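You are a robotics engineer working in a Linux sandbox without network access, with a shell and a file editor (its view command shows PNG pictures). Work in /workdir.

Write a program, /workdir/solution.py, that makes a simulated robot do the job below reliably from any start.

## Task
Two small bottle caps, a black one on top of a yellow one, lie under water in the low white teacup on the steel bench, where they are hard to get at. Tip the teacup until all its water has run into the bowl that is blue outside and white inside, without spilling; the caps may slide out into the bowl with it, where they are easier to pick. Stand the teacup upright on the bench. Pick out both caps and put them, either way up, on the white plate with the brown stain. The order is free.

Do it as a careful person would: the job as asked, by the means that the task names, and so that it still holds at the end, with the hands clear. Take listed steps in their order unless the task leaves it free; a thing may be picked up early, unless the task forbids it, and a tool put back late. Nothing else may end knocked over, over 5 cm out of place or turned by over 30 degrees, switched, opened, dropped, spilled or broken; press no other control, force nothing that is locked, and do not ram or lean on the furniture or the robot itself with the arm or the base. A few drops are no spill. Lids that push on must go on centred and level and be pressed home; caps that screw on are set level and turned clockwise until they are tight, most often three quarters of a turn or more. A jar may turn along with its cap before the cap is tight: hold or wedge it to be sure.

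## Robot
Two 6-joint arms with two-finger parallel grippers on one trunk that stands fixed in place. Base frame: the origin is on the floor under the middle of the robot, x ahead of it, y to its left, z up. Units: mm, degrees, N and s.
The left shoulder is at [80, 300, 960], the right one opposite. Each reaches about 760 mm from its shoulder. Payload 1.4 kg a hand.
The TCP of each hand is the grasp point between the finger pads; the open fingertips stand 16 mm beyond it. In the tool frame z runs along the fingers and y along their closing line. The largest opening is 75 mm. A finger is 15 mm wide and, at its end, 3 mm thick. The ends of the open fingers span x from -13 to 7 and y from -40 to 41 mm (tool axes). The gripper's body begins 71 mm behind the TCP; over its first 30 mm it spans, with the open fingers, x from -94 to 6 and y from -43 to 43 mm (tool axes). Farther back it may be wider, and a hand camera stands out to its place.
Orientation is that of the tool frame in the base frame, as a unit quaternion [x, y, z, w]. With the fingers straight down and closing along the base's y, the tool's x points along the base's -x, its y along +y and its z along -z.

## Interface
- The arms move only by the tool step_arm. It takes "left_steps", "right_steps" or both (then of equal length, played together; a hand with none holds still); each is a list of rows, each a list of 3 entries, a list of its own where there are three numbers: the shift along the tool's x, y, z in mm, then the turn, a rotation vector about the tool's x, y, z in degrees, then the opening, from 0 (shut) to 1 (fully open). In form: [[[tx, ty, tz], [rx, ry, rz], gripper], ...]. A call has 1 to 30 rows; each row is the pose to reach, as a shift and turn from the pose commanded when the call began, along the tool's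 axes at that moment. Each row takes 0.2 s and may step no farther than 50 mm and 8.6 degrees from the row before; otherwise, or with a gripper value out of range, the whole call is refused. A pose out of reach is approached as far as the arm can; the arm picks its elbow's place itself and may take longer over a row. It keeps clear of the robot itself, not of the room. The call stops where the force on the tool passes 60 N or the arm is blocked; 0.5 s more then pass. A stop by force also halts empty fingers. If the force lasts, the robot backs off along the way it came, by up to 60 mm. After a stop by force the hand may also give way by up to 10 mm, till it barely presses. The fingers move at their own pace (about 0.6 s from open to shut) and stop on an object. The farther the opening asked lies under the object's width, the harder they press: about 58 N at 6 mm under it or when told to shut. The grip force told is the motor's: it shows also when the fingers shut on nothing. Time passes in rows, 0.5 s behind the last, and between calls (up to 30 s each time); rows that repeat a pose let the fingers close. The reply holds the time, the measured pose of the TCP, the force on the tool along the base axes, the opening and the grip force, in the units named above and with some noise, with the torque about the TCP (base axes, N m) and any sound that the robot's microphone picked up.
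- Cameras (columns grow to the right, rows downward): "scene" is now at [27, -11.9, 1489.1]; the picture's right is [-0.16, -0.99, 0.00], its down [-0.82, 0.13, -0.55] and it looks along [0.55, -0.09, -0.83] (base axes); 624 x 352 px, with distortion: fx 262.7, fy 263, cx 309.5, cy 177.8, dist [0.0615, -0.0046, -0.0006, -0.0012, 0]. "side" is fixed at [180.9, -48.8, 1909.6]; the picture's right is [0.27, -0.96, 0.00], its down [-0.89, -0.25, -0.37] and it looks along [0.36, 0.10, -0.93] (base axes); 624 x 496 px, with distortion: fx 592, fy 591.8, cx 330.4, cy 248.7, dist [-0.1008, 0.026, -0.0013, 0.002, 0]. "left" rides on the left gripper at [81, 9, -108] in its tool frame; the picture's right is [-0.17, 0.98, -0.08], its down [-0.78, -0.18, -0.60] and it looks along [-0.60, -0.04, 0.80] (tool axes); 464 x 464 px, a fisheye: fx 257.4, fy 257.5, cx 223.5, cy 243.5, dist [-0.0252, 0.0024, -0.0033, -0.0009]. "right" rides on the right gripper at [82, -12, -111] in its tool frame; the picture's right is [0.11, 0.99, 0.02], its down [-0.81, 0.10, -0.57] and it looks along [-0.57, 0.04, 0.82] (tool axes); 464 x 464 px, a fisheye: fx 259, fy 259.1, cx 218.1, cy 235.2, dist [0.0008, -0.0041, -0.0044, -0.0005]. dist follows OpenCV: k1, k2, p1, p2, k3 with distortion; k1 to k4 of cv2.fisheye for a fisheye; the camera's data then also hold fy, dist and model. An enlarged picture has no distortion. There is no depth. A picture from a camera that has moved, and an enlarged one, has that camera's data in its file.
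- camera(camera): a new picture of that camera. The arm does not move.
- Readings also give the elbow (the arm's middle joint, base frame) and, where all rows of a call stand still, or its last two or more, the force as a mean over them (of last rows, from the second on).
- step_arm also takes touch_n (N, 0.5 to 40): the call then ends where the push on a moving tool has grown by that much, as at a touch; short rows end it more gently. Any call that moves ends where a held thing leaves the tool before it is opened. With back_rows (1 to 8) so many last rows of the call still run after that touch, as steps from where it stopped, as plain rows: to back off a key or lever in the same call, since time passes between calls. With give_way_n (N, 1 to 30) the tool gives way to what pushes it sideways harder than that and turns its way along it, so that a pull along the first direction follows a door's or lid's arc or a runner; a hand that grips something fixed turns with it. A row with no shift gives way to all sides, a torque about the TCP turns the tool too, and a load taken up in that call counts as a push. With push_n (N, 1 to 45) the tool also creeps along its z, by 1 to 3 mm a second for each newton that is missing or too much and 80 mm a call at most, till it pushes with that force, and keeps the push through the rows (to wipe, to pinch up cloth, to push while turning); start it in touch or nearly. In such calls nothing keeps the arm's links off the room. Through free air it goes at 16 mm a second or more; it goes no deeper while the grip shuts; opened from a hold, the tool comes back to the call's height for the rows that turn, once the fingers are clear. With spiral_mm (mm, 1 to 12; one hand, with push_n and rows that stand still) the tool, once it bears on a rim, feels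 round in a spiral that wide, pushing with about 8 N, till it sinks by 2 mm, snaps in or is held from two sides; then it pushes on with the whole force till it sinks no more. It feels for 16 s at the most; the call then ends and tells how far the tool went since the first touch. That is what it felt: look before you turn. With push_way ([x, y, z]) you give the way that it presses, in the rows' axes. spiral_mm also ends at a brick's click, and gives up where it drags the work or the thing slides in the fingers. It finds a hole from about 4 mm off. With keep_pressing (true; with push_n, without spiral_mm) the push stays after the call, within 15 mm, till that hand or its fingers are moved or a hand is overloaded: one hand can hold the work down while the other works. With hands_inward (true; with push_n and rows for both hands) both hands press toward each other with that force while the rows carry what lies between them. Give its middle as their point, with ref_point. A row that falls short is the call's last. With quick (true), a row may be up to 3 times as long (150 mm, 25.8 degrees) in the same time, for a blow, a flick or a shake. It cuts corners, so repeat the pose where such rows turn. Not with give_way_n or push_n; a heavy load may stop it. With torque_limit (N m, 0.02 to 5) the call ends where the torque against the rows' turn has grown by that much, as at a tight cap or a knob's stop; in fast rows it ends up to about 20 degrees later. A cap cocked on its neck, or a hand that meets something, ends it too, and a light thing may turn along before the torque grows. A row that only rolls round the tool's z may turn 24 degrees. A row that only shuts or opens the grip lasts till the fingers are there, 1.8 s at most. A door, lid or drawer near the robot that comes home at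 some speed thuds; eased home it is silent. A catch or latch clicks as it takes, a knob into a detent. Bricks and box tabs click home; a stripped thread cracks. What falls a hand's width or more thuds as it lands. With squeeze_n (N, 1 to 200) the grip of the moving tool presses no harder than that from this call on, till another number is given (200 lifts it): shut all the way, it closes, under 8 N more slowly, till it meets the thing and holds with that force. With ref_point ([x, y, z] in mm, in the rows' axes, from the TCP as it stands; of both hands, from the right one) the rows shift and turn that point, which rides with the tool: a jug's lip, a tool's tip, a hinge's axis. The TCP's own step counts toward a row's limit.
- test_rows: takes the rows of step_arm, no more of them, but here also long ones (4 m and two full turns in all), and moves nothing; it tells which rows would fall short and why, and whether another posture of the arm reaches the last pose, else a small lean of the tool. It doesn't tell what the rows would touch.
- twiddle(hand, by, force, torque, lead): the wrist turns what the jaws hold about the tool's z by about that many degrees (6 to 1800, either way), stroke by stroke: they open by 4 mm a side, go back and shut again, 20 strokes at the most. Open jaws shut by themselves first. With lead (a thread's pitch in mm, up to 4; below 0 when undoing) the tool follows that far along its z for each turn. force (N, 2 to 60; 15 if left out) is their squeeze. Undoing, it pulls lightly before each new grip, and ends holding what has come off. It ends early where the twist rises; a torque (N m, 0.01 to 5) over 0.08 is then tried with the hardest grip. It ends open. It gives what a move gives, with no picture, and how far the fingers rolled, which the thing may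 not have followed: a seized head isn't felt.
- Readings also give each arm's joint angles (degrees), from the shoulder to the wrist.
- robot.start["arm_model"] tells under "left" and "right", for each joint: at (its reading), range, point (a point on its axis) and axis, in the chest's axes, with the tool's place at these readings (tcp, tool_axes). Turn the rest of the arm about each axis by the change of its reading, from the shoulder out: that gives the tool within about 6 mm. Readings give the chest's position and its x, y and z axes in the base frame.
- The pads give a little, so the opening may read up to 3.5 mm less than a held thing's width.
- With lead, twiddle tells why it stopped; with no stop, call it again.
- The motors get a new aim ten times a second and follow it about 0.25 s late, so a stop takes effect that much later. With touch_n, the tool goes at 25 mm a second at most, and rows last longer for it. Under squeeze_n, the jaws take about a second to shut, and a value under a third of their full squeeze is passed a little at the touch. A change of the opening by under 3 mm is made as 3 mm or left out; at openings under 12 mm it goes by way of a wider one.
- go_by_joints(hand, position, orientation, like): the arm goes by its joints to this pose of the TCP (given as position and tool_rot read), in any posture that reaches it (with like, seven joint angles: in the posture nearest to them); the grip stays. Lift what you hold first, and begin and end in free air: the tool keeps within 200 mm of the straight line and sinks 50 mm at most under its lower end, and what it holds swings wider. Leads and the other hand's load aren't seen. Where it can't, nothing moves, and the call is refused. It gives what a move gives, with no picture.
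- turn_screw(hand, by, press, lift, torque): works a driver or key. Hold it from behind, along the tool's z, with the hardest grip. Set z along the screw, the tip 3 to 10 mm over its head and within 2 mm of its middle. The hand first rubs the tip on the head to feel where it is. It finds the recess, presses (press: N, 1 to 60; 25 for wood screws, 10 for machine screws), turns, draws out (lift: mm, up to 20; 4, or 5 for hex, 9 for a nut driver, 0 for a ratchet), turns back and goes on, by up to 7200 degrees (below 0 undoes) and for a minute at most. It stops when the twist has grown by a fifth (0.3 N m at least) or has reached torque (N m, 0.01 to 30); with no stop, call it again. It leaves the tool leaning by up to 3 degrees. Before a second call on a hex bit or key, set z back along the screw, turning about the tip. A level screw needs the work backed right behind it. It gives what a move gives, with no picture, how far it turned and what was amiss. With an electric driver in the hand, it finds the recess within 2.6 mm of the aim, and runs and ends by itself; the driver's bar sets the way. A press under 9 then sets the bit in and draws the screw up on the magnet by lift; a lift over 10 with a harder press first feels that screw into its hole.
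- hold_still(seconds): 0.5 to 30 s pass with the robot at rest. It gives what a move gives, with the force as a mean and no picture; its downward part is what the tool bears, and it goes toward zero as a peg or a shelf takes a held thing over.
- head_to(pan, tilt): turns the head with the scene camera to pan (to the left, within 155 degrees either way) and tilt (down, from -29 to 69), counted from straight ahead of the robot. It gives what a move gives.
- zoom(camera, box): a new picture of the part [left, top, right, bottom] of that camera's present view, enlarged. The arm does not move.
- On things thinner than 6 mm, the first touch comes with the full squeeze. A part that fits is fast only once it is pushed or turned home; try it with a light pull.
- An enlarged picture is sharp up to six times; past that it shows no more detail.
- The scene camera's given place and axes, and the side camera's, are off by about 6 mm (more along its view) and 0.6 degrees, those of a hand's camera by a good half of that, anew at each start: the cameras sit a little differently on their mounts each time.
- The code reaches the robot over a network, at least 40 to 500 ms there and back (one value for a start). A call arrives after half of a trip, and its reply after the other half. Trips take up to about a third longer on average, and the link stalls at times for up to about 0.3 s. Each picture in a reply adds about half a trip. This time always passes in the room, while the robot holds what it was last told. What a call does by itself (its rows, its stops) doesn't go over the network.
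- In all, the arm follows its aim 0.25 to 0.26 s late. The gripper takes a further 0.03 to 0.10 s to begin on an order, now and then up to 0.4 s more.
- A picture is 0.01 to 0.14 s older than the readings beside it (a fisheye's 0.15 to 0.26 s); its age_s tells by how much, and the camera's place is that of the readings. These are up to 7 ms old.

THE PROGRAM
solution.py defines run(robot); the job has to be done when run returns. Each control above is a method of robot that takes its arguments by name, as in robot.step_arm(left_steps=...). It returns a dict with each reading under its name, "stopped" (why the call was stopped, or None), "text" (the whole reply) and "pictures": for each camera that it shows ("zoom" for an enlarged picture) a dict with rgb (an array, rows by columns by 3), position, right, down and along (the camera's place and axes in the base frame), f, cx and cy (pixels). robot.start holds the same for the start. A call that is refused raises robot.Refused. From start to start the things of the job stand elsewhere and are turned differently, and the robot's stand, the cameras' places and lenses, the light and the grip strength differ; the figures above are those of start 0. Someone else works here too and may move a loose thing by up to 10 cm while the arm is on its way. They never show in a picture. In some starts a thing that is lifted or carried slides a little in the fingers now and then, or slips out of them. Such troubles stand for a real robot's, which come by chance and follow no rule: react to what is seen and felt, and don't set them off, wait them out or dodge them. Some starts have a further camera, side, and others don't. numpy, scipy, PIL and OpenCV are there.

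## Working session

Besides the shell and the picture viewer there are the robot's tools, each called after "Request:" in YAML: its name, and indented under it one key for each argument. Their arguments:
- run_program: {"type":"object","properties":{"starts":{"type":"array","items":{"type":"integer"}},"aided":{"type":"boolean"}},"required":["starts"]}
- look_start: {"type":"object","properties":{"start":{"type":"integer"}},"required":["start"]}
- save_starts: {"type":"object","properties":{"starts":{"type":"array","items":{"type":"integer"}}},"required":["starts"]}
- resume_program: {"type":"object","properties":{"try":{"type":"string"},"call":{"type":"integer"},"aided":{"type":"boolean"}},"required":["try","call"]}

Start 0 reads:
time_s: 0.0
left_position: [306.8, 301.7, 885.9]
left_tool_rot: [0.003, 1.0, 0.003, 0.004]
left_ft_force: [-0.4, 0.1, 0.2]
left_ft_torque: [0.0, 0.02, 0.01]
left_finger_gap: 75.0
left_grip_force: 0.1
left_joint angles: [0.0, 7.8, 0.0, 118.2, 53.7, 90.4, -0.3]
left_elbow: [116.0, 299.9, 1222.0]
right_position: [397.7, -297.0, 885.0]
right_tool_rot: [-0.003, 1.0, 0.006, 0.002]
right_ft_force: [0.3, 0.2, -0.9]
right_ft_torque: [0.0, -0.02, 0.02]
right_finger_gap: 75.0
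right_grip_force: 0.0
right_joint angles: [0.2, 26.6, 0.0, 93.3, 59.8, 89.3, -0.2]
right_elbow: [197.9, -299.1, 1196.2]
chest position: [0.1, -0.1, 960.1]
chest axes: [[1.0, 0.0, 0.0], [0.0, 1.0, 0.0], [0.0, 0.0, 1.0]]
head pan, tilt: [-9.2, 56.3]
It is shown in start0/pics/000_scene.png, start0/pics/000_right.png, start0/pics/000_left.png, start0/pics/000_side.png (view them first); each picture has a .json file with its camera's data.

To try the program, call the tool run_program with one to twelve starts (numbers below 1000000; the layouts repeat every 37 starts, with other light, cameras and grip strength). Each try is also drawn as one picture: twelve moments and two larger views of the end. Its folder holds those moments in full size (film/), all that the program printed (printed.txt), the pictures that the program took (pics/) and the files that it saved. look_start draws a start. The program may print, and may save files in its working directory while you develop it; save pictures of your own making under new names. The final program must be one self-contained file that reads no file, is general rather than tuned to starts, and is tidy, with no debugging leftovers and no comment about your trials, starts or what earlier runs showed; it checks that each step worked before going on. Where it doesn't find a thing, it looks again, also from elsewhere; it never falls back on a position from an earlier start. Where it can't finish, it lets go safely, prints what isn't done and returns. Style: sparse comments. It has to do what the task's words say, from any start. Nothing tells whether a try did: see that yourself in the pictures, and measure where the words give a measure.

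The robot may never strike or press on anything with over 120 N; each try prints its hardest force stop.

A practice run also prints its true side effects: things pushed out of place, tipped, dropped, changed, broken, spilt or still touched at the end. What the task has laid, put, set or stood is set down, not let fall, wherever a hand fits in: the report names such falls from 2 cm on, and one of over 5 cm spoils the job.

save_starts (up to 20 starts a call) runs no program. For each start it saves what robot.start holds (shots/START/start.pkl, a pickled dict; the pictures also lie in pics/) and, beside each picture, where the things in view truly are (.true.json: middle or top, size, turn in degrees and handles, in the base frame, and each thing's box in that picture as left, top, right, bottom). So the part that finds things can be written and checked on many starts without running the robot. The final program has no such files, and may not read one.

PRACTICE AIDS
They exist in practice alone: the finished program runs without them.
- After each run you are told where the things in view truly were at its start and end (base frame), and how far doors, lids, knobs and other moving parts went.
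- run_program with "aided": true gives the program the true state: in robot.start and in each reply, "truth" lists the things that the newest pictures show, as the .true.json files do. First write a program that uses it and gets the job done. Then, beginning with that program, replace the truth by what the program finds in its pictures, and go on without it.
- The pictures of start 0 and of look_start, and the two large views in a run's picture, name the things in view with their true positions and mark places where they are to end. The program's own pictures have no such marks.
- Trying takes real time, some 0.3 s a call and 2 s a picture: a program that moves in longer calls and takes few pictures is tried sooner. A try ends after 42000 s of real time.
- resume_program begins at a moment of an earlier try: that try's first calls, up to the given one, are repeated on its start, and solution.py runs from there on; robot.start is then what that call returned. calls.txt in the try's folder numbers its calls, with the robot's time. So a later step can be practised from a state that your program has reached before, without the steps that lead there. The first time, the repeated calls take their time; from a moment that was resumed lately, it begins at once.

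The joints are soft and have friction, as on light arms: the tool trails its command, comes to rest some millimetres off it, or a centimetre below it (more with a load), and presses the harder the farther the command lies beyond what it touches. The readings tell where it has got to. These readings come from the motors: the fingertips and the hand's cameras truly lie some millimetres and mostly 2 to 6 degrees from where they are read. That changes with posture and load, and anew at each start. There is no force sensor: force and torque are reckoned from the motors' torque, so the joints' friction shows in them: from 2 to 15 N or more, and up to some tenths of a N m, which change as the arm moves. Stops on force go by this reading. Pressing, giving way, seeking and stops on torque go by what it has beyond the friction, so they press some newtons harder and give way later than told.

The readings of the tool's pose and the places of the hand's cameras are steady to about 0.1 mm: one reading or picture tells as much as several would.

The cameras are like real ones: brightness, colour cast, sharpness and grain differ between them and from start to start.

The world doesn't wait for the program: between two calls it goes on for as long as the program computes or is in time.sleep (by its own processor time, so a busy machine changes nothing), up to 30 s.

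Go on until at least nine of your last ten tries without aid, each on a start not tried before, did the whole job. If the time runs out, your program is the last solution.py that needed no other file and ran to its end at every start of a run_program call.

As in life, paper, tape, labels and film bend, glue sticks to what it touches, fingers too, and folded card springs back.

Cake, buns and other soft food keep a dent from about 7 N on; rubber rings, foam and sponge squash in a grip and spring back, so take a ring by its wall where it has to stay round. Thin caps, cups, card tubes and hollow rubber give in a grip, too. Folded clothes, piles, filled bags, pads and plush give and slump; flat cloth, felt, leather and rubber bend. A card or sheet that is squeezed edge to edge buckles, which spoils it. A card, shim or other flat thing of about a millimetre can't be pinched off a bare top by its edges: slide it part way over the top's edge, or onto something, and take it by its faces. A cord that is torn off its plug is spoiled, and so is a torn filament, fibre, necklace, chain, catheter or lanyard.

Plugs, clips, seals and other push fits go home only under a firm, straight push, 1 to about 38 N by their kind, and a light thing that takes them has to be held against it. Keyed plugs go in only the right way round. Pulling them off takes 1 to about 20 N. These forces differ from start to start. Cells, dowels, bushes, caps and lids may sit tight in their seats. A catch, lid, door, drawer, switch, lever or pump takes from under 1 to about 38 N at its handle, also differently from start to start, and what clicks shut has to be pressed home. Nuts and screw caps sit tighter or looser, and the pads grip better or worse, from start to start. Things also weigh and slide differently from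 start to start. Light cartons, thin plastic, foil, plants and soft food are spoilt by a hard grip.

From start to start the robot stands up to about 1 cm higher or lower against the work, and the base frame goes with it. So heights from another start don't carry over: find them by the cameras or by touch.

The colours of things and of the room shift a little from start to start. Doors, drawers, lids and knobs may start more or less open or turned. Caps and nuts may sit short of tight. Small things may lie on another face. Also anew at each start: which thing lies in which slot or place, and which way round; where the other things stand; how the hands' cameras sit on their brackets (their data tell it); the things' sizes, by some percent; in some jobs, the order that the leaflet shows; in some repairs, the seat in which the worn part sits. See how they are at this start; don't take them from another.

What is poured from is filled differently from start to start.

```bash
cd /workdir; ls -laR . | head -50; cat start0/pics/*.json; nproc; free -g; python3 -c "import cv2, scipy, numpy; print(cv2.__version__, scipy.__version__, numpy.__version__)"
```

```text
.:
total 16
drwxr-xr-x  4 agent agent 4096 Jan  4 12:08 .
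drwxr-xr-x 22 root  root  4096 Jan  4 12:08 ..
drwxr-xr-x  2 agent agent 4096 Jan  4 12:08 pics
drwxr-xr-x  3 agent agent 4096 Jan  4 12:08 start0

./pics:
total 8
drwxr-xr-x 2 agent agent 4096 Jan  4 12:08 .
drwxr-xr-x 4 agent agent 4096 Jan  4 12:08 ..

./start0:
total 12
drwxr-xr-x 3 agent agent 4096 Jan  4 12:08 .
drwxr-xr-x 4 agent agent 4096 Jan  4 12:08 ..
drwxr-xr-x 2 agent agent 4096 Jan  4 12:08 pics

./start0/pics:
total 1392
drwxr-xr-x 2 agent agent   4096 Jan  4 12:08 .
drwxr-xr-x 3 agent agent   4096 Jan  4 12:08 ..
-rw-r--r-- 1 agent agent    274 Jan  1  1970 000_left.json
-rw-r--r-- 1 agent agent 292082 Jan  1  1970 000_left.png
-rw-r--r-- 1 agent agent    275 Jan  1  1970 000_right.json
-rw-r--r-- 1 agent agent 300632 Jan  1  1970 000_right.png
-rw-r--r-- 1 agent agent    275 Jan  1  1970 000_scene.json
-rw-r--r-- 1 agent agent 369481 Jan  1  1970 000_scene.png
-rw-r--r-- 1 agent agent    271 Jan  1  1970 000_side.json
-rw-r--r-- 1 agent agent 428168 Jan  1  1970 000_side.png
{"position": [225.0, 310.5, 993.7], "right": [0.1726, 0.9814, 0.0846], "down": [0.7761, -0.1884, 0.6019], "along": [0.6066, -0.0382, -0.7941], "f": 257.4, "cx": 223.5, "cy": 243.5, "fy": 257.5, "dist": [-0.0252, 0.0024, -0.0033, -0.0009], "model": "fisheye", "age_s": 0.201}{"position": [317.0, -310.6, 994.6], "right": [-0.1151, 0.9933, -0.0122], "down": [0.8102, 0.1009, 0.5775], "along": [0.5748, 0.0566, -0.8163], "f": 259.0, "cx": 218.1, "cy": 235.2, "fy": 259.1, "dist": [0.0008, -0.0041, -0.0044, -0.0005], "model": "fisheye", "age_s": 0.161}{"position": [27.0, -11.9, 1489.1], "right": [-0.1606, -0.987, 0.0], "down": [-0.8213, 0.1336, -0.5546], "along": [0.5474, -0.0891, -0.8321], "f": 262.7, "cx": 309.5, "cy": 177.8, "fy": 263.0, "dist": [0.0615, -0.0046, -0.0006, -0.0012, 0], "model":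 "radial", "age_s": 0.083}{"position": [180.9, -48.8, 1909.6], "right": [0.2665, -0.9638, 0.0], "down": [-0.8939, -0.2472, -0.374], "along": [0.3605, 0.0997, -0.9274], "f": 592.0, "cx": 330.4, "cy": 248.7, "fy": 591.8, "dist": [-0.1008, 0.026, -0.0013, 0.002, 0], "model": "radial", "age_s": 0.08}2
               total        used        free      shared  buff/cache   available
Mem:               3           0           3           0           0           3
Swap:              0           0           0
4.12.0 1.16.1 2.3.5
```

View /workdir/start0/pics/000_scene.png

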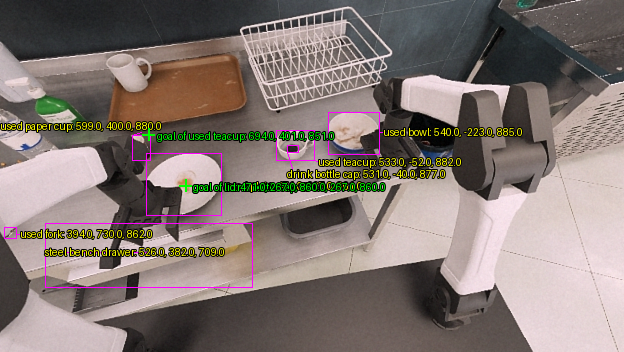

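View /workdir/start0/pics/000_right.png

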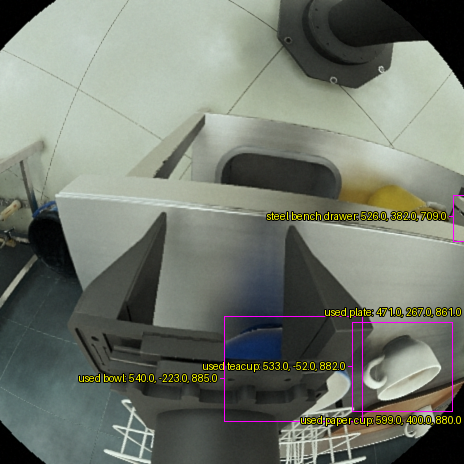

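View /workdir/start0/pics/000_left.png

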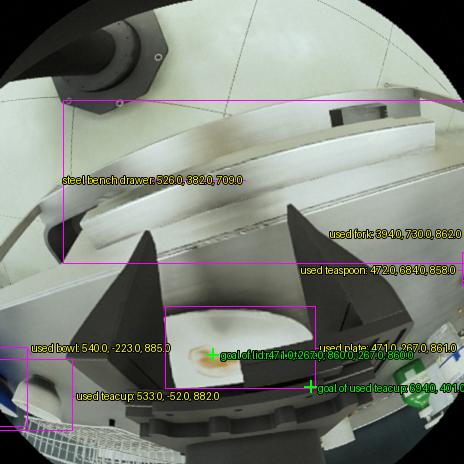

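View /workdir/start0/pics/000_side.png

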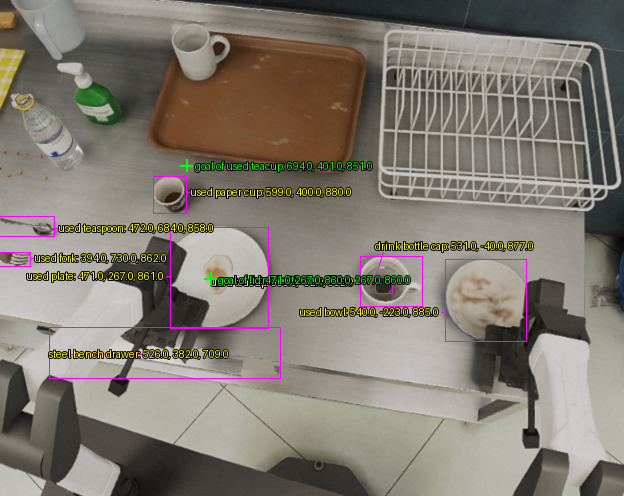

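Request:
save_starts:
  starts: [0,1,2,3,4,5,6,7,8,9,10,11,12,13,14,15,16,17,18,19]

```text
shots/0: start.pkl, pics/000_scene.true.json, pics/000_right.true.json, pics/000_left.true.json, pics/000_side.true.json
shots/1: start.pkl, pics/000_scene.true.json, pics/000_right.true.json, pics/000_left.true.json, pics/000_side.true.json
shots/2: start.pkl, pics/000_scene.true.json, pics/000_right.true.json, pics/000_left.true.json, pics/000_side.true.json
shots/3: start.pkl, pics/000_scene.true.json, pics/000_right.true.json, pics/000_left.true.json, pics/000_side.true.json
shots/4: start.pkl, pics/000_scene.true.json, pics/000_right.true.json, pics/000_left.true.json, pics/000_side.true.json
shots/5: start.pkl, pics/000_scene.true.json, pics/000_right.true.json, pics/000_left.true.json, pics/000_side.true.json
shots/6: start.pkl, pics/000_scene.true.json, pics/000_right.true.json, pics/000_left.true.json, pics/000_side.true.json
shots/7: start.pkl, pics/000_scene.true.json, pics/000_right.true.json, pics/000_left.true.json, pics/000_side.true.json
shots/8: start.pkl, pics/000_scene.true.json, pics/000_right.true.json, pics/000_left.true.json, pics/000_side.true.json
shots/9: start.pkl, pics/000_scene.true.json, pics/000_right.true.json, pics/000_left.true.json, pics/000_side.true.json
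shots/10: start.pkl, pics/000_scene.true.json, pics/000_right.true.json, pics/000_left.true.json, pics/000_side.true.json
shots/11: start.pkl, pics/000_scene.true.json, pics/000_right.true.json, pics/000_left.true.json, pics/000_side.true.json
shots/12: start.pkl, pics/000_scene.true.json, pics/000_right.true.json, pics/000_left.true.json, pics/000_side.true.json
shots/13: start.pkl, pics/000_scene.true.json, pics/000_right.true.json, pics/000_left.true.json, pics/000_side.true.json
shots/14: start.pkl, pics/000_scene.true.json, pics/000_right.true.json, pics/000_left.true.json, pics/000_side.true.json
shots/15: start.pkl, pics/000_scene.true.json, pics/000_right.true.json, pics/000_left.true.json, pics/000_side.true.json
shots/16: start.pkl, pics/000_scene.true.json, pics/000_right.true.json, pics/000_left.true.json, pics/000_side.true.json
shots/17: start.pkl, pics/000_scene.true.json, pics/000_right.true.json, pics/000_left.true.json, pics/000_side.true.json
shots/18: start.pkl, pics/000_scene.true.json, pics/000_right.true.json, pics/000_left.true.json, pics/000_side.true.json
shots/19: start.pkl, pics/000_scene.true.json, pics/000_right.true.json, pics/000_left.true.json, pics/000_side.true.json
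```

```bash
cd /workdir; ls -R shots/0; for f in shots/0/pics/*.true.json; do echo $f; cat $f; echo; done; python3 -c "
import pickle
d=pickle.load(open('shots/0/start.pkl','rb'))
for k,v in d.items():
    if k=='pictures':
        for c,p in v.items():
            print(c,{a:(b if a!='rgb' else b.shape) for a,b in p.items()})
    else: print(k,':',v)
"
```

```text
shots/0:
pics
start.pkl

shots/0/pics:
000_left.json
000_left.png
000_left.true.json
000_right.json
000_right.png
000_right.true.json
000_scene.json
000_scene.png
000_scene.true.json
000_side.json
000_side.png
000_side.true.json
shots/0/pics/000_left.true.json
{"time_s": 0.0, "things": [{"name": "used teacup", "centre": [533.0, -52.0, 882.0], "size": [112.0, 86.0, 62.0], "yaw": -84.0, "tilt": 0, "foot_top_z": [851.0, 913.0], "handles": [[539.0, -104.0, 892.0]], "box": [-1, 359, 72, 430]}, {"name": "used bowl", "centre": [540.0, -223.0, 885.0], "size": [150.0, 148.0, 68.0], "yaw": 98.0, "tilt": 0, "foot_top_z": [851.0, 919.0], "box": [-44, 347, 27, 426]}, {"name": "steel bench top", "top": [694.0, 401.0, 851.0], "size": [1590.0, 736.0], "yaw": -84.0}, {"name": "drink bottle cap", "centre": [531.0, -40.0, 877.0], "size": [31.0, 30.0, 12.0], "yaw": -84.0, "tilt": 0, "foot_top_z": [871.0, 883.0]}, {"name": "used plate", "centre": [471.0, 267.0, 861.0], "size": [200.0, 197.0, 20.0], "yaw": -48.0, "tilt": 0, "foot_top_z": [851.0, 871.0], "box": [165, 306, 315, 388]}, {"name": "steel bench drawer", "centre": [526.0, 382.0, 709.0], "handles": [[297.0, 356.0, 785.0]], "moves": "slides", "axis": [-0.99, -0.11, 0.0], "now": 0.0, "shut_open": [0.0, 605.0], "box": [63, 100, 468, 263]}, {"name": "used paper cup", "centre": [599.0, 400.0, 880.0], "size": [57.0, 54.0, 58.0], "yaw": -110.0, "tilt": 0, "foot_top_z": [851.0, 910.0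]}, {"name": "used teaspoon", "centre": [472.0, 684.0, 858.0], "size": [140.0, 29.0, 14.0], "yaw": -89.0, "tilt": 0, "foot_top_z": [851.0, 865.0], "handles": [[472.0, 703.0, 858.0]], "box": [462, 252, 500, 285]}, {"name": "used fork", "centre": [394.0, 730.0, 862.0], "size": [195.0, 25.0, 22.0], "yaw": -84.0, "tilt": 0, "foot_top_z": [851.0, 873.0], "handles": [[391.0, 757.0, 858.0]], "box": [488, 217, 504, 251]}]}
shots/0/pics/000_right.true.json
{"time_s": 0.0, "things": [{"name": "used teacup", "centre": [533.0, -52.0, 882.0], "size": [112.0, 86.0, 62.0], "yaw": -84.0, "tilt": 0, "foot_top_z": [851.0, 913.0], "handles": [[539.0, -104.0, 892.0]], "box": [352, 322, 452, 411]}, {"name": "used bowl", "centre": [540.0, -223.0, 885.0], "size": [150.0, 148.0, 68.0], "yaw": 98.0, "tilt": 0, "foot_top_z": [851.0, 919.0], "box": [224, 316, 362, 421]}, {"name": "steel bench top", "top": [694.0, 401.0, 851.0], "size": [1590.0, 736.0], "yaw": -84.0}, {"name": "drink bottle cap", "centre": [531.0, -40.0, 877.0], "size": [31.0, 30.0, 12.0], "yaw": -84.0, "tilt": 0, "foot_top_z": [871.0, 883.0]}, {"name": "used plate", "centre": [471.0, 267.0, 861.0], "size": [200.0, 197.0, 20.0], "yaw": -48.0, "tilt": 0, "foot_top_z": [851.0, 871.0], "box": [468, 312, 500, 363]}, {"name": "steel bench drawer", "centre": [526.0, 382.0, 709.0], "handles": [[297.0, 356.0, 785.0]], "moves": "slides", "axis": [-0.99, -0.11, 0.0], "now": 0.0, "shut_open": [0.0, 605.0], "box": [453, 195, 507, 241]}, {"name": "used paper cup", "centre": [599.0, 400.0, 880.0], "size": [57.0, 54.0, 58.0], "yaw": -110.0, "tilt": 0, "foot_top_z": [851.0, 910.0], "box": [471, 348, 491, 382]}, {"name": "used teaspoon", "centre": [472.0, 684.0, 858.0], "size": [140.0, 29.0, 14.0], "yaw": -89.0, "tilt": 0, "foot_top_z": [851.0, 865.0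], "handles": [[472.0, 703.0, 858.0]]}, {"name": "used fork", "centre": [394.0, 730.0, 862.0], "size": [195.0, 25.0, 22.0], "yaw": -84.0, "tilt": 0, "foot_top_z": [851.0, 873.0], "handles": [[391.0, 757.0, 858.0]]}]}
shots/0/pics/000_scene.true.json
{"time_s": 0.0, "things": [{"name": "used teacup", "centre": [533.0, -52.0, 882.0], "size": [112.0, 86.0, 62.0], "yaw": -84.0, "tilt": 0, "foot_top_z": [851.0, 913.0], "handles": [[539.0, -104.0, 892.0]], "box": [276, 130, 314, 160]}, {"name": "used bowl", "centre": [540.0, -223.0, 885.0], "size": [150.0, 148.0, 68.0], "yaw": 98.0, "tilt": 0, "foot_top_z": [851.0, 919.0], "box": [328, 112, 379, 154]}, {"name": "steel bench top", "top": [694.0, 401.0, 851.0], "size": [1590.0, 736.0], "yaw": -84.0}, {"name": "drink bottle cap", "centre": [531.0, -40.0, 877.0], "size": [31.0, 30.0, 12.0], "yaw": -84.0, "tilt": 0, "foot_top_z": [871.0, 883.0], "box": [287, 145, 298, 152]}, {"name": "used plate", "centre": [471.0, 267.0, 861.0], "size": [200.0, 197.0, 20.0], "yaw": -48.0, "tilt": 0, "foot_top_z": [851.0, 871.0], "box": [146, 153, 221, 215]}, {"name": "steel bench drawer", "centre": [526.0, 382.0, 709.0], "handles": [[297.0, 356.0, 785.0]], "moves": "slides", "axis": [-0.99, -0.11, 0.0], "now": 0.0, "shut_open": [0.0, 605.0], "box": [45, 223, 252, 287]}, {"name": "used paper cup", "centre": [599.0, 400.0, 880.0], "size": [57.0, 54.0, 58.0], "yaw": -110.0, "tilt": 0, "foot_top_z": [851.0, 910.0], "box": [132, 135, 150, 160]}, {"name": "used teaspoon", "centre": [472.0, 684.0, 858.0], "size": [140.0, 29.0, 14.0], "yaw": -89.0, "tilt": 0, "foot_top_z": [851.0, 865.0], "handles": [[472.0, 703.0, 858.0]]}, {"name": "used fork", "centre": [394.0, 730.0, 862.0], "size": [195.0, 25.0, 22.0], "yaw": -84.0, "tilt": 0, "foot_top_z": [851.0, 873.0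], "handles": [[391.0, 757.0, 858.0]], "box": [4, 227, 16, 238]}]}
shots/0/pics/000_side.true.json
{"time_s": 0.0, "things": [{"name": "used teacup", "centre": [533.0, -52.0, 882.0], "size": [112.0, 86.0, 62.0], "yaw": -84.0, "tilt": 0, "foot_top_z": [851.0, 913.0], "handles": [[539.0, -104.0, 892.0]], "box": [360, 256, 422, 306]}, {"name": "used bowl", "centre": [540.0, -223.0, 885.0], "size": [150.0, 148.0, 68.0], "yaw": 98.0, "tilt": 0, "foot_top_z": [851.0, 919.0], "box": [445, 259, 526, 341]}, {"name": "steel bench top", "top": [694.0, 401.0, 851.0], "size": [1590.0, 736.0], "yaw": -84.0}, {"name": "drink bottle cap", "centre": [531.0, -40.0, 877.0], "size": [31.0, 30.0, 12.0], "yaw": -84.0, "tilt": 0, "foot_top_z": [871.0, 883.0], "box": [375, 277, 392, 293]}, {"name": "used plate", "centre": [471.0, 267.0, 861.0], "size": [200.0, 197.0, 20.0], "yaw": -48.0, "tilt": 0, "foot_top_z": [851.0, 871.0], "box": [170, 227, 268, 328]}, {"name": "steel bench drawer", "centre": [526.0, 382.0, 709.0], "handles": [[297.0, 356.0, 785.0]], "moves": "slides", "axis": [-0.99, -0.11, 0.0], "now": 0.0, "shut_open": [0.0, 605.0], "box": [49, 327, 280, 378]}, {"name": "used paper cup", "centre": [599.0, 400.0, 880.0], "size": [57.0, 54.0, 58.0], "yaw": -110.0, "tilt": 0, "foot_top_z": [851.0, 910.0], "box": [153, 176, 186, 213]}, {"name": "used teaspoon", "centre": [472.0, 684.0, 858.0], "size": [140.0, 29.0, 14.0], "yaw": -89.0, "tilt": 0, "foot_top_z": [851.0, 865.0], "handles": [[472.0, 703.0, 858.0]], "box": [-5, 216, 54, 236]}, {"name": "used fork", "centre": [394.0, 730.0, 862.0], "size": [195.0, 25.0, 22.0], "yaw": -84.0, "tilt": 0, "foot_top_z": [851.0, 873.0], "handles": [[391.0, 757.0, 858.0]], "box": [-6, 252, 30, 266]}]}
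stopped : None
text : time_s: 0.0
left_position: [306.8, 301.7, 885.9]
left_tool_rot: [0.003, 1.0, 0.003, 0.004]
left_ft_force: [-0.4, 0.1, 0.2]
left_ft_torque: [0.0, 0.02, 0.01]
left_finger_gap: 75.0
left_grip_force: 0.1
left_joint angles: [0.0, 7.8, 0.0, 118.2, 53.7, 90.4, -0.3]
left_elbow: [116.0, 299.9, 1222.0]
right_position: [397.7, -297.0, 885.0]
right_tool_rot: [-0.003, 1.0, 0.006, 0.002]
right_ft_force: [0.3, 0.2, -0.9]
right_ft_torque: [0.0, -0.02, 0.02]
right_finger_gap: 75.0
right_grip_force: 0.0
right_joint angles: [0.2, 26.6, 0.0, 93.3, 59.8, 89.3, -0.2]
right_elbow: [197.9, -299.1, 1196.2]
chest position: [0.1, -0.1, 960.1]
chest axes: [[1.0, 0.0, 0.0], [0.0, 1.0, 0.0], [0.0, 0.0, 1.0]]
head pan, tilt: [-9.2, 56.3]
time_s : 0.0
left_position : [306.8, 301.7, 885.9]
left_tool_rot : [0.003, 1.0, 0.003, 0.004]
left_ft_force : [-0.4, 0.1, 0.2]
left_ft_torque : [0.0, 0.02, 0.01]
left_finger_gap : 75.0
left_grip_force : 0.1
left_joint angles : [0.0, 7.8, 0.0, 118.2, 53.7, 90.4, -0.3]
left_elbow : [116.0, 299.9, 1222.0]
right_position : [397.7, -297.0, 885.0]
right_tool_rot : [-0.003, 1.0, 0.006, 0.002]
right_ft_force : [0.3, 0.2, -0.9]
right_ft_torque : [0.0, -0.02, 0.02]
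right_finger_gap : 75.0
right_grip_force : 0.0
right_joint angles : [0.2, 26.6, 0.0, 93.3, 59.8, 89.3, -0.2]
right_elbow : [197.9, -299.1, 1196.2]
chest position : [0.1, -0.1, 960.1]
chest axes : [[1.0, 0.0, 0.0], [0.0, 1.0, 0.0], [0.0, 0.0, 1.0]]
head pan, tilt : [-9.2, 56.3]
scene {'position': array([  27. ,  -11.9, 1489.1]), 'right': array([-0.1606, -0.987 ,  0.    ]), 'down': array([-0.8213,  0.1336, -0.5546]), 'along': array([ 0.5474, -0.0891, -0.8321]), 'f': 262.7, 'cx': 309.5, 'cy': 177.8, 'fy': 263.0, 'dist': array([ 0.0615, -0.0046, -0.0006, -0.0012,  0.    ]), 'model': 'radial', 'age_s': 0.083, 'rgb': (352, 624, 3)}
right {'position': array([ 317. , -310.6,  994.6]), 'right': array([-0.1151,  0.9933, -0.0122]), 'down': array([0.8102, 0.1009, 0.5775]), 'along': array([ 0.5748,  0.0566, -0.8163]), 'f': 259.0, 'cx': 218.1, 'cy': 235.2, 'fy': 259.1, 'dist': array([ 0.0008, -0.0041, -0.0044, -0.0005]), 'model': 'fisheye', 'age_s': 0.161, 'rgb': (464, 464, 3)}
left {'position': array([225. , 310.5, 993.7]), 'right': array([0.1726, 0.9814, 0.0846]), 'down': array([ 0.7761, -0.1884,  0.6019]), 'along': array([ 0.6066, -0.0382, -0.7941]), 'f': 257.4, 'cx': 223.5, 'cy': 243.5, 'fy': 257.5, 'dist': array([-0.0252,  0.0024, -0.0033, -0.0009]), 'model': 'fisheye', 'age_s': 0.201, 'rgb': (464, 464, 3)}
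side {'position': array([ 180.9,  -48.8, 1909.6]), 'right': array([ 0.2665, -0.9638,  0.    ]), 'down': array([-0.8939, -0.2472, -0.374 ]), 'along': array([ 0.3605,  0.0997, -0.9274]), 'f': 592.0, 'cx': 330.4, 'cy': 248.7, 'fy': 591.8, 'dist': array([-0.1008,  0.026 , -0.0013,  0.002 ,  0.    ]), 'model': 'radial', 'age_s': 0.08, 'rgb': (496, 624, 3)}
arm_model : {'left': {'at': [-0.04, 7.76, 0.0, 118.15, 53.7, 90.43, -0.32], 'range': [[-148.0, 173.0], [-88.0, 118.0], [0.0, 0.0], [2.0, 175.0], [-88.0, 88.0], [2.0, 178.0], [-118.0, 118.0]], 'point': [[60.0, 300.0, -40.9], [80.0, 300.0, 0.0], [80.0, 300.0, 0.0], [115.6, 300.0, 261.6], [349.3, 300.2, 166.5], [389.3, 300.2, 92.8], [350.0, 300.5, 57.2]], 'axis': [[0.0, 0.0, -1.0], [-0.0007, 1.0, 0.0], [0.0, 0.0, 0.0], [-0.0007, 1.0, 0.0], [-0.0007, 1.0, 0.0], [1.0, 0.0007, 0.0068], [-0.0068, -0.0075, 0.9999]], 'slides': [False, False, False, False, False, False, False], 'tcp': [306.9, 301.7, -74.1], 'tool_axes': [[-1.0, 0.0048, -0.0068], [0.0048, 1.0, 0.0075], [0.0068, 0.0075, -0.9999]]}, 'right': {'at': [0.22, 26.64, 0.0, 93.33, 59.78, 89.29, -0.18], 'range': [[-148.0, 173.0], [-88.0, 118.0], [0.0, 0.0], [2.0, 175.0], [-88.0, 88.0], [2.0, 178.0], [-118.0, 118.0]], 'point': [[60.0, -300.0, -40.9], [80.0, -299.9, 0.0], [80.0, -299.9, 0.0], [198.4, -299.5, 236.0], [440.6, -298.5, 165.5], [480.4, -298.4, 91.7], [441.1, -298.1, 56.2]], 'axis': [[0.0, 0.0, 1.0], [-0.0038, 1.0, 0.0], [0.0, 0.0, 0.0], [-0.0038, 1.0, 0.0], [-0.0038, 1.0, 0.0], [-1.0, -0.0038, -0.0043], [0.0043, 0.0124, -0.9999]], 'slides': [False, False, False, False, False, False, False], 'tcp': [397.6, -296.8, -74.9], 'tool_axes': [[-1.0, -0.007, -0.0043], [-0.0071, 0.9999, 0.0124], [0.0043, 0.0124, -0.9999]]}}
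```

Request:
save_starts:
  starts: [20,21,22,23,24,25,26,27,28,29,30,31,32,33,34,35,36,37,38,39]

```text
shots/20: start.pkl, pics/000_scene.true.json, pics/000_right.true.json, pics/000_left.true.json, pics/000_side.true.json
shots/21: start.pkl, pics/000_scene.true.json, pics/000_right.true.json, pics/000_left.true.json, pics/000_side.true.json
shots/22: start.pkl, pics/000_scene.true.json, pics/000_right.true.json, pics/000_left.true.json, pics/000_side.true.json
shots/23: start.pkl, pics/000_scene.true.json, pics/000_right.true.json, pics/000_left.true.json, pics/000_side.true.json
shots/24: start.pkl, pics/000_scene.true.json, pics/000_right.true.json, pics/000_left.true.json, pics/000_side.true.json
shots/25: start.pkl, pics/000_scene.true.json, pics/000_right.true.json, pics/000_left.true.json, pics/000_side.true.json
shots/26: start.pkl, pics/000_scene.true.json, pics/000_right.true.json, pics/000_left.true.json, pics/000_side.true.json
shots/27: start.pkl, pics/000_scene.true.json, pics/000_right.true.json, pics/000_left.true.json, pics/000_side.true.json
shots/28: start.pkl, pics/000_scene.true.json, pics/000_right.true.json, pics/000_left.true.json, pics/000_side.true.json
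shots/29: start.pkl, pics/000_scene.true.json, pics/000_right.true.json, pics/000_left.true.json, pics/000_side.true.json
shots/30: start.pkl, pics/000_scene.true.json, pics/000_right.true.json, pics/000_left.true.json, pics/000_side.true.json
shots/31: start.pkl, pics/000_scene.true.json, pics/000_right.true.json, pics/000_left.true.json, pics/000_side.true.json
shots/32: start.pkl, pics/000_scene.true.json, pics/000_right.true.json, pics/000_left.true.json, pics/000_side.true.json
shots/33: start.pkl, pics/000_scene.true.json, pics/000_right.true.json, pics/000_left.true.json, pics/000_side.true.json
shots/34: start.pkl, pics/000_scene.true.json, pics/000_right.true.json, pics/000_left.true.json, pics/000_side.true.json
shots/35: start.pkl, pics/000_scene.true.json, pics/000_right.true.json, pics/000_left.true.json, pics/000_side.true.json
shots/36: start.pkl, pics/000_scene.true.json, pics/000_right.true.json, pics/000_left.true.json, pics/000_side.true.json
shots/37: start.pkl, pics/000_scene.true.json, pics/000_right.true.json, pics/000_left.true.json, pics/000_side.true.json
shots/38: start.pkl, pics/000_scene.true.json, pics/000_right.true.json, pics/000_left.true.json, pics/000_side.true.json
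shots/39: start.pkl, pics/000_scene.true.json, pics/000_right.true.json, pics/000_left.true.json, pics/000_side.true.json
```

```bash
cd /workdir; mkdir -p dev; cat > dev/tab.py <<'E'
import pickle, json, glob, os, sys
import numpy as np
def truth(s):
    T={}
    for f in glob.glob(f'/workdir/shots/{s}/pics/*.true.json'):
        for t in json.load(open(f))['things']: T[t['name']]=t
    return T
if __name__=='__main__':
  names=set()
  for s in sorted(int(x) for x in os.listdir('shots')):
    d=pickle.load(open(f'shots/{s}/start.pkl','rb'))
    T=truth(s); names|=set(T)
    c=T['used teacup'];b=T['used bowl'];p=T['used plate'];be=T['steel bench top']
    h=np.array(c['handles'][0])-c['centre']
    print(s,'side' if 'side' in d['pictures'] else '    ','cup',c['centre'],c['size'],'h%d'%np.degrees(np.arctan2(h[1],h[0])),'bowl',b['centre'][:2],b['size'],'plate',p['centre'][:2],p['size'],'bench',be['top'],be['yaw'], 'L',np.round(d['left_position']),'R',np.round(d['right_position']))
  print(names)
E
python3 dev/tab.py | sed 's/\.0//g'
```

```text
0 side cup [533, -52, 882] [112, 86, 62] h-83 bowl [540, -223] [150, 148, 68] plate [471, 267] [200, 197, 20] bench [694, 401, 851] -84 L [307. 302. 886.] R [ 398. -297.  885.]
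1 side cup [561, -95, 879] [112, 86, 62] h-88 bowl [584, -340] [150, 148, 68] plate [590, 155] [200, 197, 20] bench [765, 340, 848] -89 L [393. 304. 891.] R [ 398. -303.  884.]
2 side cup [470, -63, 886] [112, 86, 62] h-95 bowl [491, -280] [150, 148, 68] plate [439, 149] [200, 197, 20] bench [721, 347, 855] -95 L [398. 299. 886.] R [ 306. -299.  884.]
3 side cup [560, -111, 876] [112, 86, 62] h-84 bowl [568, -384] [150, 148, 68] plate [610, 191] [200, 197, 20] bench [722, 341, 845] -84 L [397. 297. 886.] R [ 394. -300.  885.]
4 side cup [540, -140, 888] [112, 86, 62] h-87 bowl [656, -373] [150, 148, 68] plate [474, 93] [200, 197, 20] bench [730, 301, 857] -87 L [396. 301. 885.] R [ 397. -302.  884.]
5 side cup [467, -50, 877] [112, 86, 62] h-93 bowl [382, -286] [150, 148, 68] plate [489, 180] [200, 197, 20] bench [708, 366, 846] -94 L [399. 300. 884.] R [ 498. -298.  876.]
6 side cup [574, -70, 877] [112, 86, 62] h-84 bowl [705, -223] [150, 148, 68] plate [569, 107] [200, 197, 20] bench [744, 380, 846] -85 L [398. 300. 885.] R [ 397. -298.  884.]
7 side cup [536, -114, 890] [112, 86, 62] h-86 bowl [623, -291] [150, 148, 68] plate [464, 143] [200, 197, 20] bench [719, 330, 859] -86 L [397. 300. 886.] R [ 397. -299.  885.]
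8 side cup [466, -107, 873] [112, 86, 62] h-95 bowl [481, -373] [150, 148, 68] plate [499, 187] [200, 197, 20] bench [718, 303, 842] -96 L [393. 297. 888.] R [ 306. -298.  884.]
9 side cup [537, -177, 883] [112, 86, 62] h-88 bowl [640, -346] [150, 148, 68] plate [567, 128] [200, 197, 20] bench [741, 259, 852] -89 L [398. 300. 885.] R [ 398. -301.  884.]
10 side cup [481, -123, 876] [112, 86, 62] h-94 bowl [415, -291] [150, 148, 68] plate [526, 96] [200, 197, 20] bench [725, 291, 845] -95 L [398. 300. 885.] R [ 500. -301.  883.]
11 side cup [503, -181, 885] [112, 86, 62] h-90 bowl [468, -413] [150, 148, 68] plate [558, 9] [200, 197, 20] bench [713, 251, 854] -90 L [398. 303. 885.] R [ 306. -301.  884.]
12 side cup [480, -97, 888] [112, 86, 62] h-88 bowl [400, -275] [150, 148, 68] plate [432, 236] [200, 197, 20] bench [678, 341, 857] -88 L [396. 302. 887.] R [ 497. -297.  886.]
13 side cup [502, -157, 888] [112, 86, 62] h-94 bowl [600, -366] [150, 148, 68] plate [500, 92] [200, 197, 20] bench [748, 256, 857] -95 L [397. 300. 886.] R [ 398. -300.  885.]
14 side cup [495, -127, 883] [112, 86, 62] h-93 bowl [533, -388] [150, 148, 68] plate [491, 138] [200, 197, 20] bench [736, 289, 852] -94 L [398. 301. 886.] R [ 399. -297.  886.]
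15 side cup [475, -52, 881] [112, 86, 62] h-97 bowl [548, -239] [150, 148, 68] plate [507, 232] [200, 197, 20] bench [735, 352, 850] -97 L [397. 300. 885.] R [ 398. -303.  884.]
16 side cup [552, -104, 879] [112, 86, 62] h-85 bowl [572, -345] [150, 148, 68] plate [512, 150] [200, 197, 20] bench [734, 342, 848] -86 L [399. 300. 887.] R [ 399. -300.  885.]
17 side cup [568, -84, 874] [112, 86, 62] h-84 bowl [595, -259] [150, 148, 68] plate [463, 163] [200, 197, 20] bench [744, 364, 843] -85 L [398. 298. 886.] R [ 396. -302.  884.]
18 side cup [571, -155, 871] [112, 86, 62] h-90 bowl [591, -321] [150, 148, 68] plate [515, 159] [200, 197, 20] bench [784, 276, 840] -90 L [396. 301. 885.] R [ 396. -298.  884.]
19 side cup [498, -133, 881] [112, 86, 62] h-95 bowl [576, -378] [150, 148, 68] plate [538, 162] [200, 197, 20] bench [745, 279, 850] -95 L [398. 299. 887.] R [ 397. -300.  886.]
20 side cup [521, -93, 876] [112, 86, 62] h-90 bowl [526, -347] [150, 148, 68] plate [482, 260] [200, 197, 20] bench [730, 340, 845] -90 L [397. 301. 887.] R [ 398. -300.  886.]
21 side cup [481, -138, 881] [112, 86, 62] h-96 bowl [387, -301] [150, 148, 68] plate [535, 69] [200, 197, 20] bench [741, 267, 850] -97 L [ 306.  300. 1033.] R [ 236. -463. 1035.]
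22 side cup [519, -134, 882] [112, 86, 62] h-92 bowl [528, -428] [150, 148, 68] plate [440, 44] [200, 197, 20] bench [748, 289, 851] -92 L [396. 300. 885.] R [ 398. -301.  884.]
23 side cup [563, -90, 883] [112, 86, 62] h-83 bowl [593, -285] [150, 148, 68] plate [554, 189] [200, 197, 20] bench [726, 362, 852] -84 L [397. 300. 885.] R [ 397. -300.  884.]
24 side cup [541, -185, 876] [112, 86, 62] h-92 bowl [582, -409] [150, 148, 68] plate [495, 152] [200, 197, 20] bench [765, 240, 845] -92 L [398. 298. 886.] R [ 398. -300.  885.]
25 side cup [492, -124, 878] [112, 86, 62] h-93 bowl [400, -291] [150, 148, 68] plate [541, 207] [200, 197, 20] bench [730, 295, 847] -94 L [397. 300. 885.] R [ 498. -302.  876.]
26 side cup [532, -127, 885] [112, 86, 62] h-85 bowl [539, -376] [150, 148, 68] plate [460, 70] [200, 197, 20] bench [704, 322, 854] -85 L [400. 300. 887.] R [ 398. -300.  886.]
27 side cup [499, -147, 891] [112, 86, 62] h-94 bowl [481, -395] [150, 148, 68] plate [520, 66] [200, 197, 20] bench [747, 265, 860] -95 L [396. 300. 885.] R [ 305. -303.  884.]
28 side cup [545, -112, 884] [112, 86, 62] h-84 bowl [621, -345] [150, 148, 68] plate [574, 171] [200, 197, 20] bench [715, 338, 853] -85 L [397. 299. 886.] R [ 394. -303.  884.]
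29 side cup [560, -64, 889] [112, 86, 62] h-85 bowl [515, -307] [150, 148, 68] plate [542, 225] [200, 197, 20] bench [739, 382, 858] -86 L [398. 303. 886.] R [ 306. -299.  884.]
30 side cup [495, -200, 877] [112, 86, 62] h-88 bowl [505, -373] [150, 148, 68] plate [605, 115] [200, 197, 20] bench [699, 235, 846] -89 L [393. 299. 888.] R [ 304. -301.  884.]
31 side cup [489, -106, 883] [112, 86, 62] h-83 bowl [552, -358] [150, 148, 68] plate [524, 167] [200, 197, 20] bench [649, 348, 852] -83 L [398. 302. 886.] R [ 397. -300.  884.]
32 side cup [570, -133, 875] [112, 86, 62] h-84 bowl [554, -361] [150, 148, 68] plate [585, 176] [200, 197, 20] bench [739, 317, 844] -85 L [397. 301. 885.] R [ 396. -303.  884.]
33 side cup [520, -103, 888] [112, 86, 62] h-92 bowl [511, -321] [150, 148, 68] plate [514, 137] [200, 197, 20] bench [751, 318, 857] -93 L [398. 302. 886.] R [ 306. -298.  884.]
34 side cup [599, -63, 888] [112, 86, 62] h-86 bowl [639, -287] [150, 148, 68] plate [592, 218] [200, 197, 20] bench [781, 381, 857] -86 L [397. 301. 885.] R [ 396. -301.  884.]
35 side cup [539, -89, 883] [112, 86, 62] h-87 bowl [557, -312] [150, 148, 68] plate [563, 168] [200, 197, 20] bench [735, 350, 852] -88 L [396. 300. 887.] R [ 396. -301.  884.]
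36 side cup [491, -114, 874] [112, 86, 62] h-91 bowl [593, -356] [150, 148, 68] plate [435, 99] [200, 197, 20] bench [715, 312, 843] -92 L [398. 300. 885.] R [ 397. -299.  884.]
37 side cup [533, -52, 882] [112, 86, 62] h-83 bowl [540, -223] [150, 148, 68] plate [471, 267] [200, 197, 20] bench [694, 401, 851] -84 L [307. 300. 885.] R [ 397. -301.  884.]
38 side cup [561, -95, 879] [112, 86, 62] h-88 bowl [584, -340] [150, 148, 68] plate [590, 155] [200, 197, 20] bench [765, 340, 848] -89 L [393. 301. 891.] R [ 398. -303.  884.]
39 side cup [470, -63, 886] [112, 86, 62] h-95 bowl [491, -280] [150, 148, 68] plate [439, 149] [200, 197, 20] bench [721, 347, 855] -95 L [398. 298. 886.] R [ 306. -299.  884.]
{'used teaspoon', 'used teacup', 'used bowl', 'used mug', 'cleaning pail handle', 'dish rack', 'bread crumb', 'water bottle', 'pump bottle of dish soap pump', 'drink bottle cap', 'used paper cup', 'pump bottle of dish soap', 'return tray', 'steel bench top', 'used fork', 'used plate', 'steel bench drawer'}
```

```bash
cd /workdir; cat > dev/mont.py <<'E'
import sys, cv2, numpy as np
def mont(ims, cols, out, scale=1.0, labels=None):
    ims=[cv2.imread(i) if isinstance(i,str) else i for i in ims]
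    ims=[cv2.resize(i,None,fx=scale,fy=scale,interpolation=cv2.INTER_AREA if scale<1 else cv2.INTER_CUBIC) for i in ims]
    h=max(i.shape[0] for i in ims); w=max(i.shape[1] for i in ims)
    rows=(len(ims)+cols-1)//cols
    M=np.zeros((rows*h,cols*w,3),np.uint8)
    for k,i in enumerate(ims):
        i=i.copy()
        if labels: cv2.putText(i,str(labels[k]),(4,14),0,0.5,(0,255,255),1)
        M[k//cols*h:k//cols*h+i.shape[0],k%cols*w:k%cols*w+i.shape[1]]=i
    cv2.imwrite(out,M)
if __name__=='__main__':
    out,cols,scale=sys.argv[1],int(sys.argv[2]),float(sys.argv[3])
    fs=sys.argv[4:]
    mont(fs,cols,out,scale,[f.replace('pics/','').replace('shots/','')[-22:-4] for f in fs])
E
python3 dev/mont.py /tmp/a.png 3 1 shots/{1,2,4,5,6,11,12,21,30}/pics/000_scene.png; python3 dev/mont.py /tmp/b.png 3 1 shots/{1,5,6,11,21,30}/pics/000_side.png
```

```text
(no output)
```

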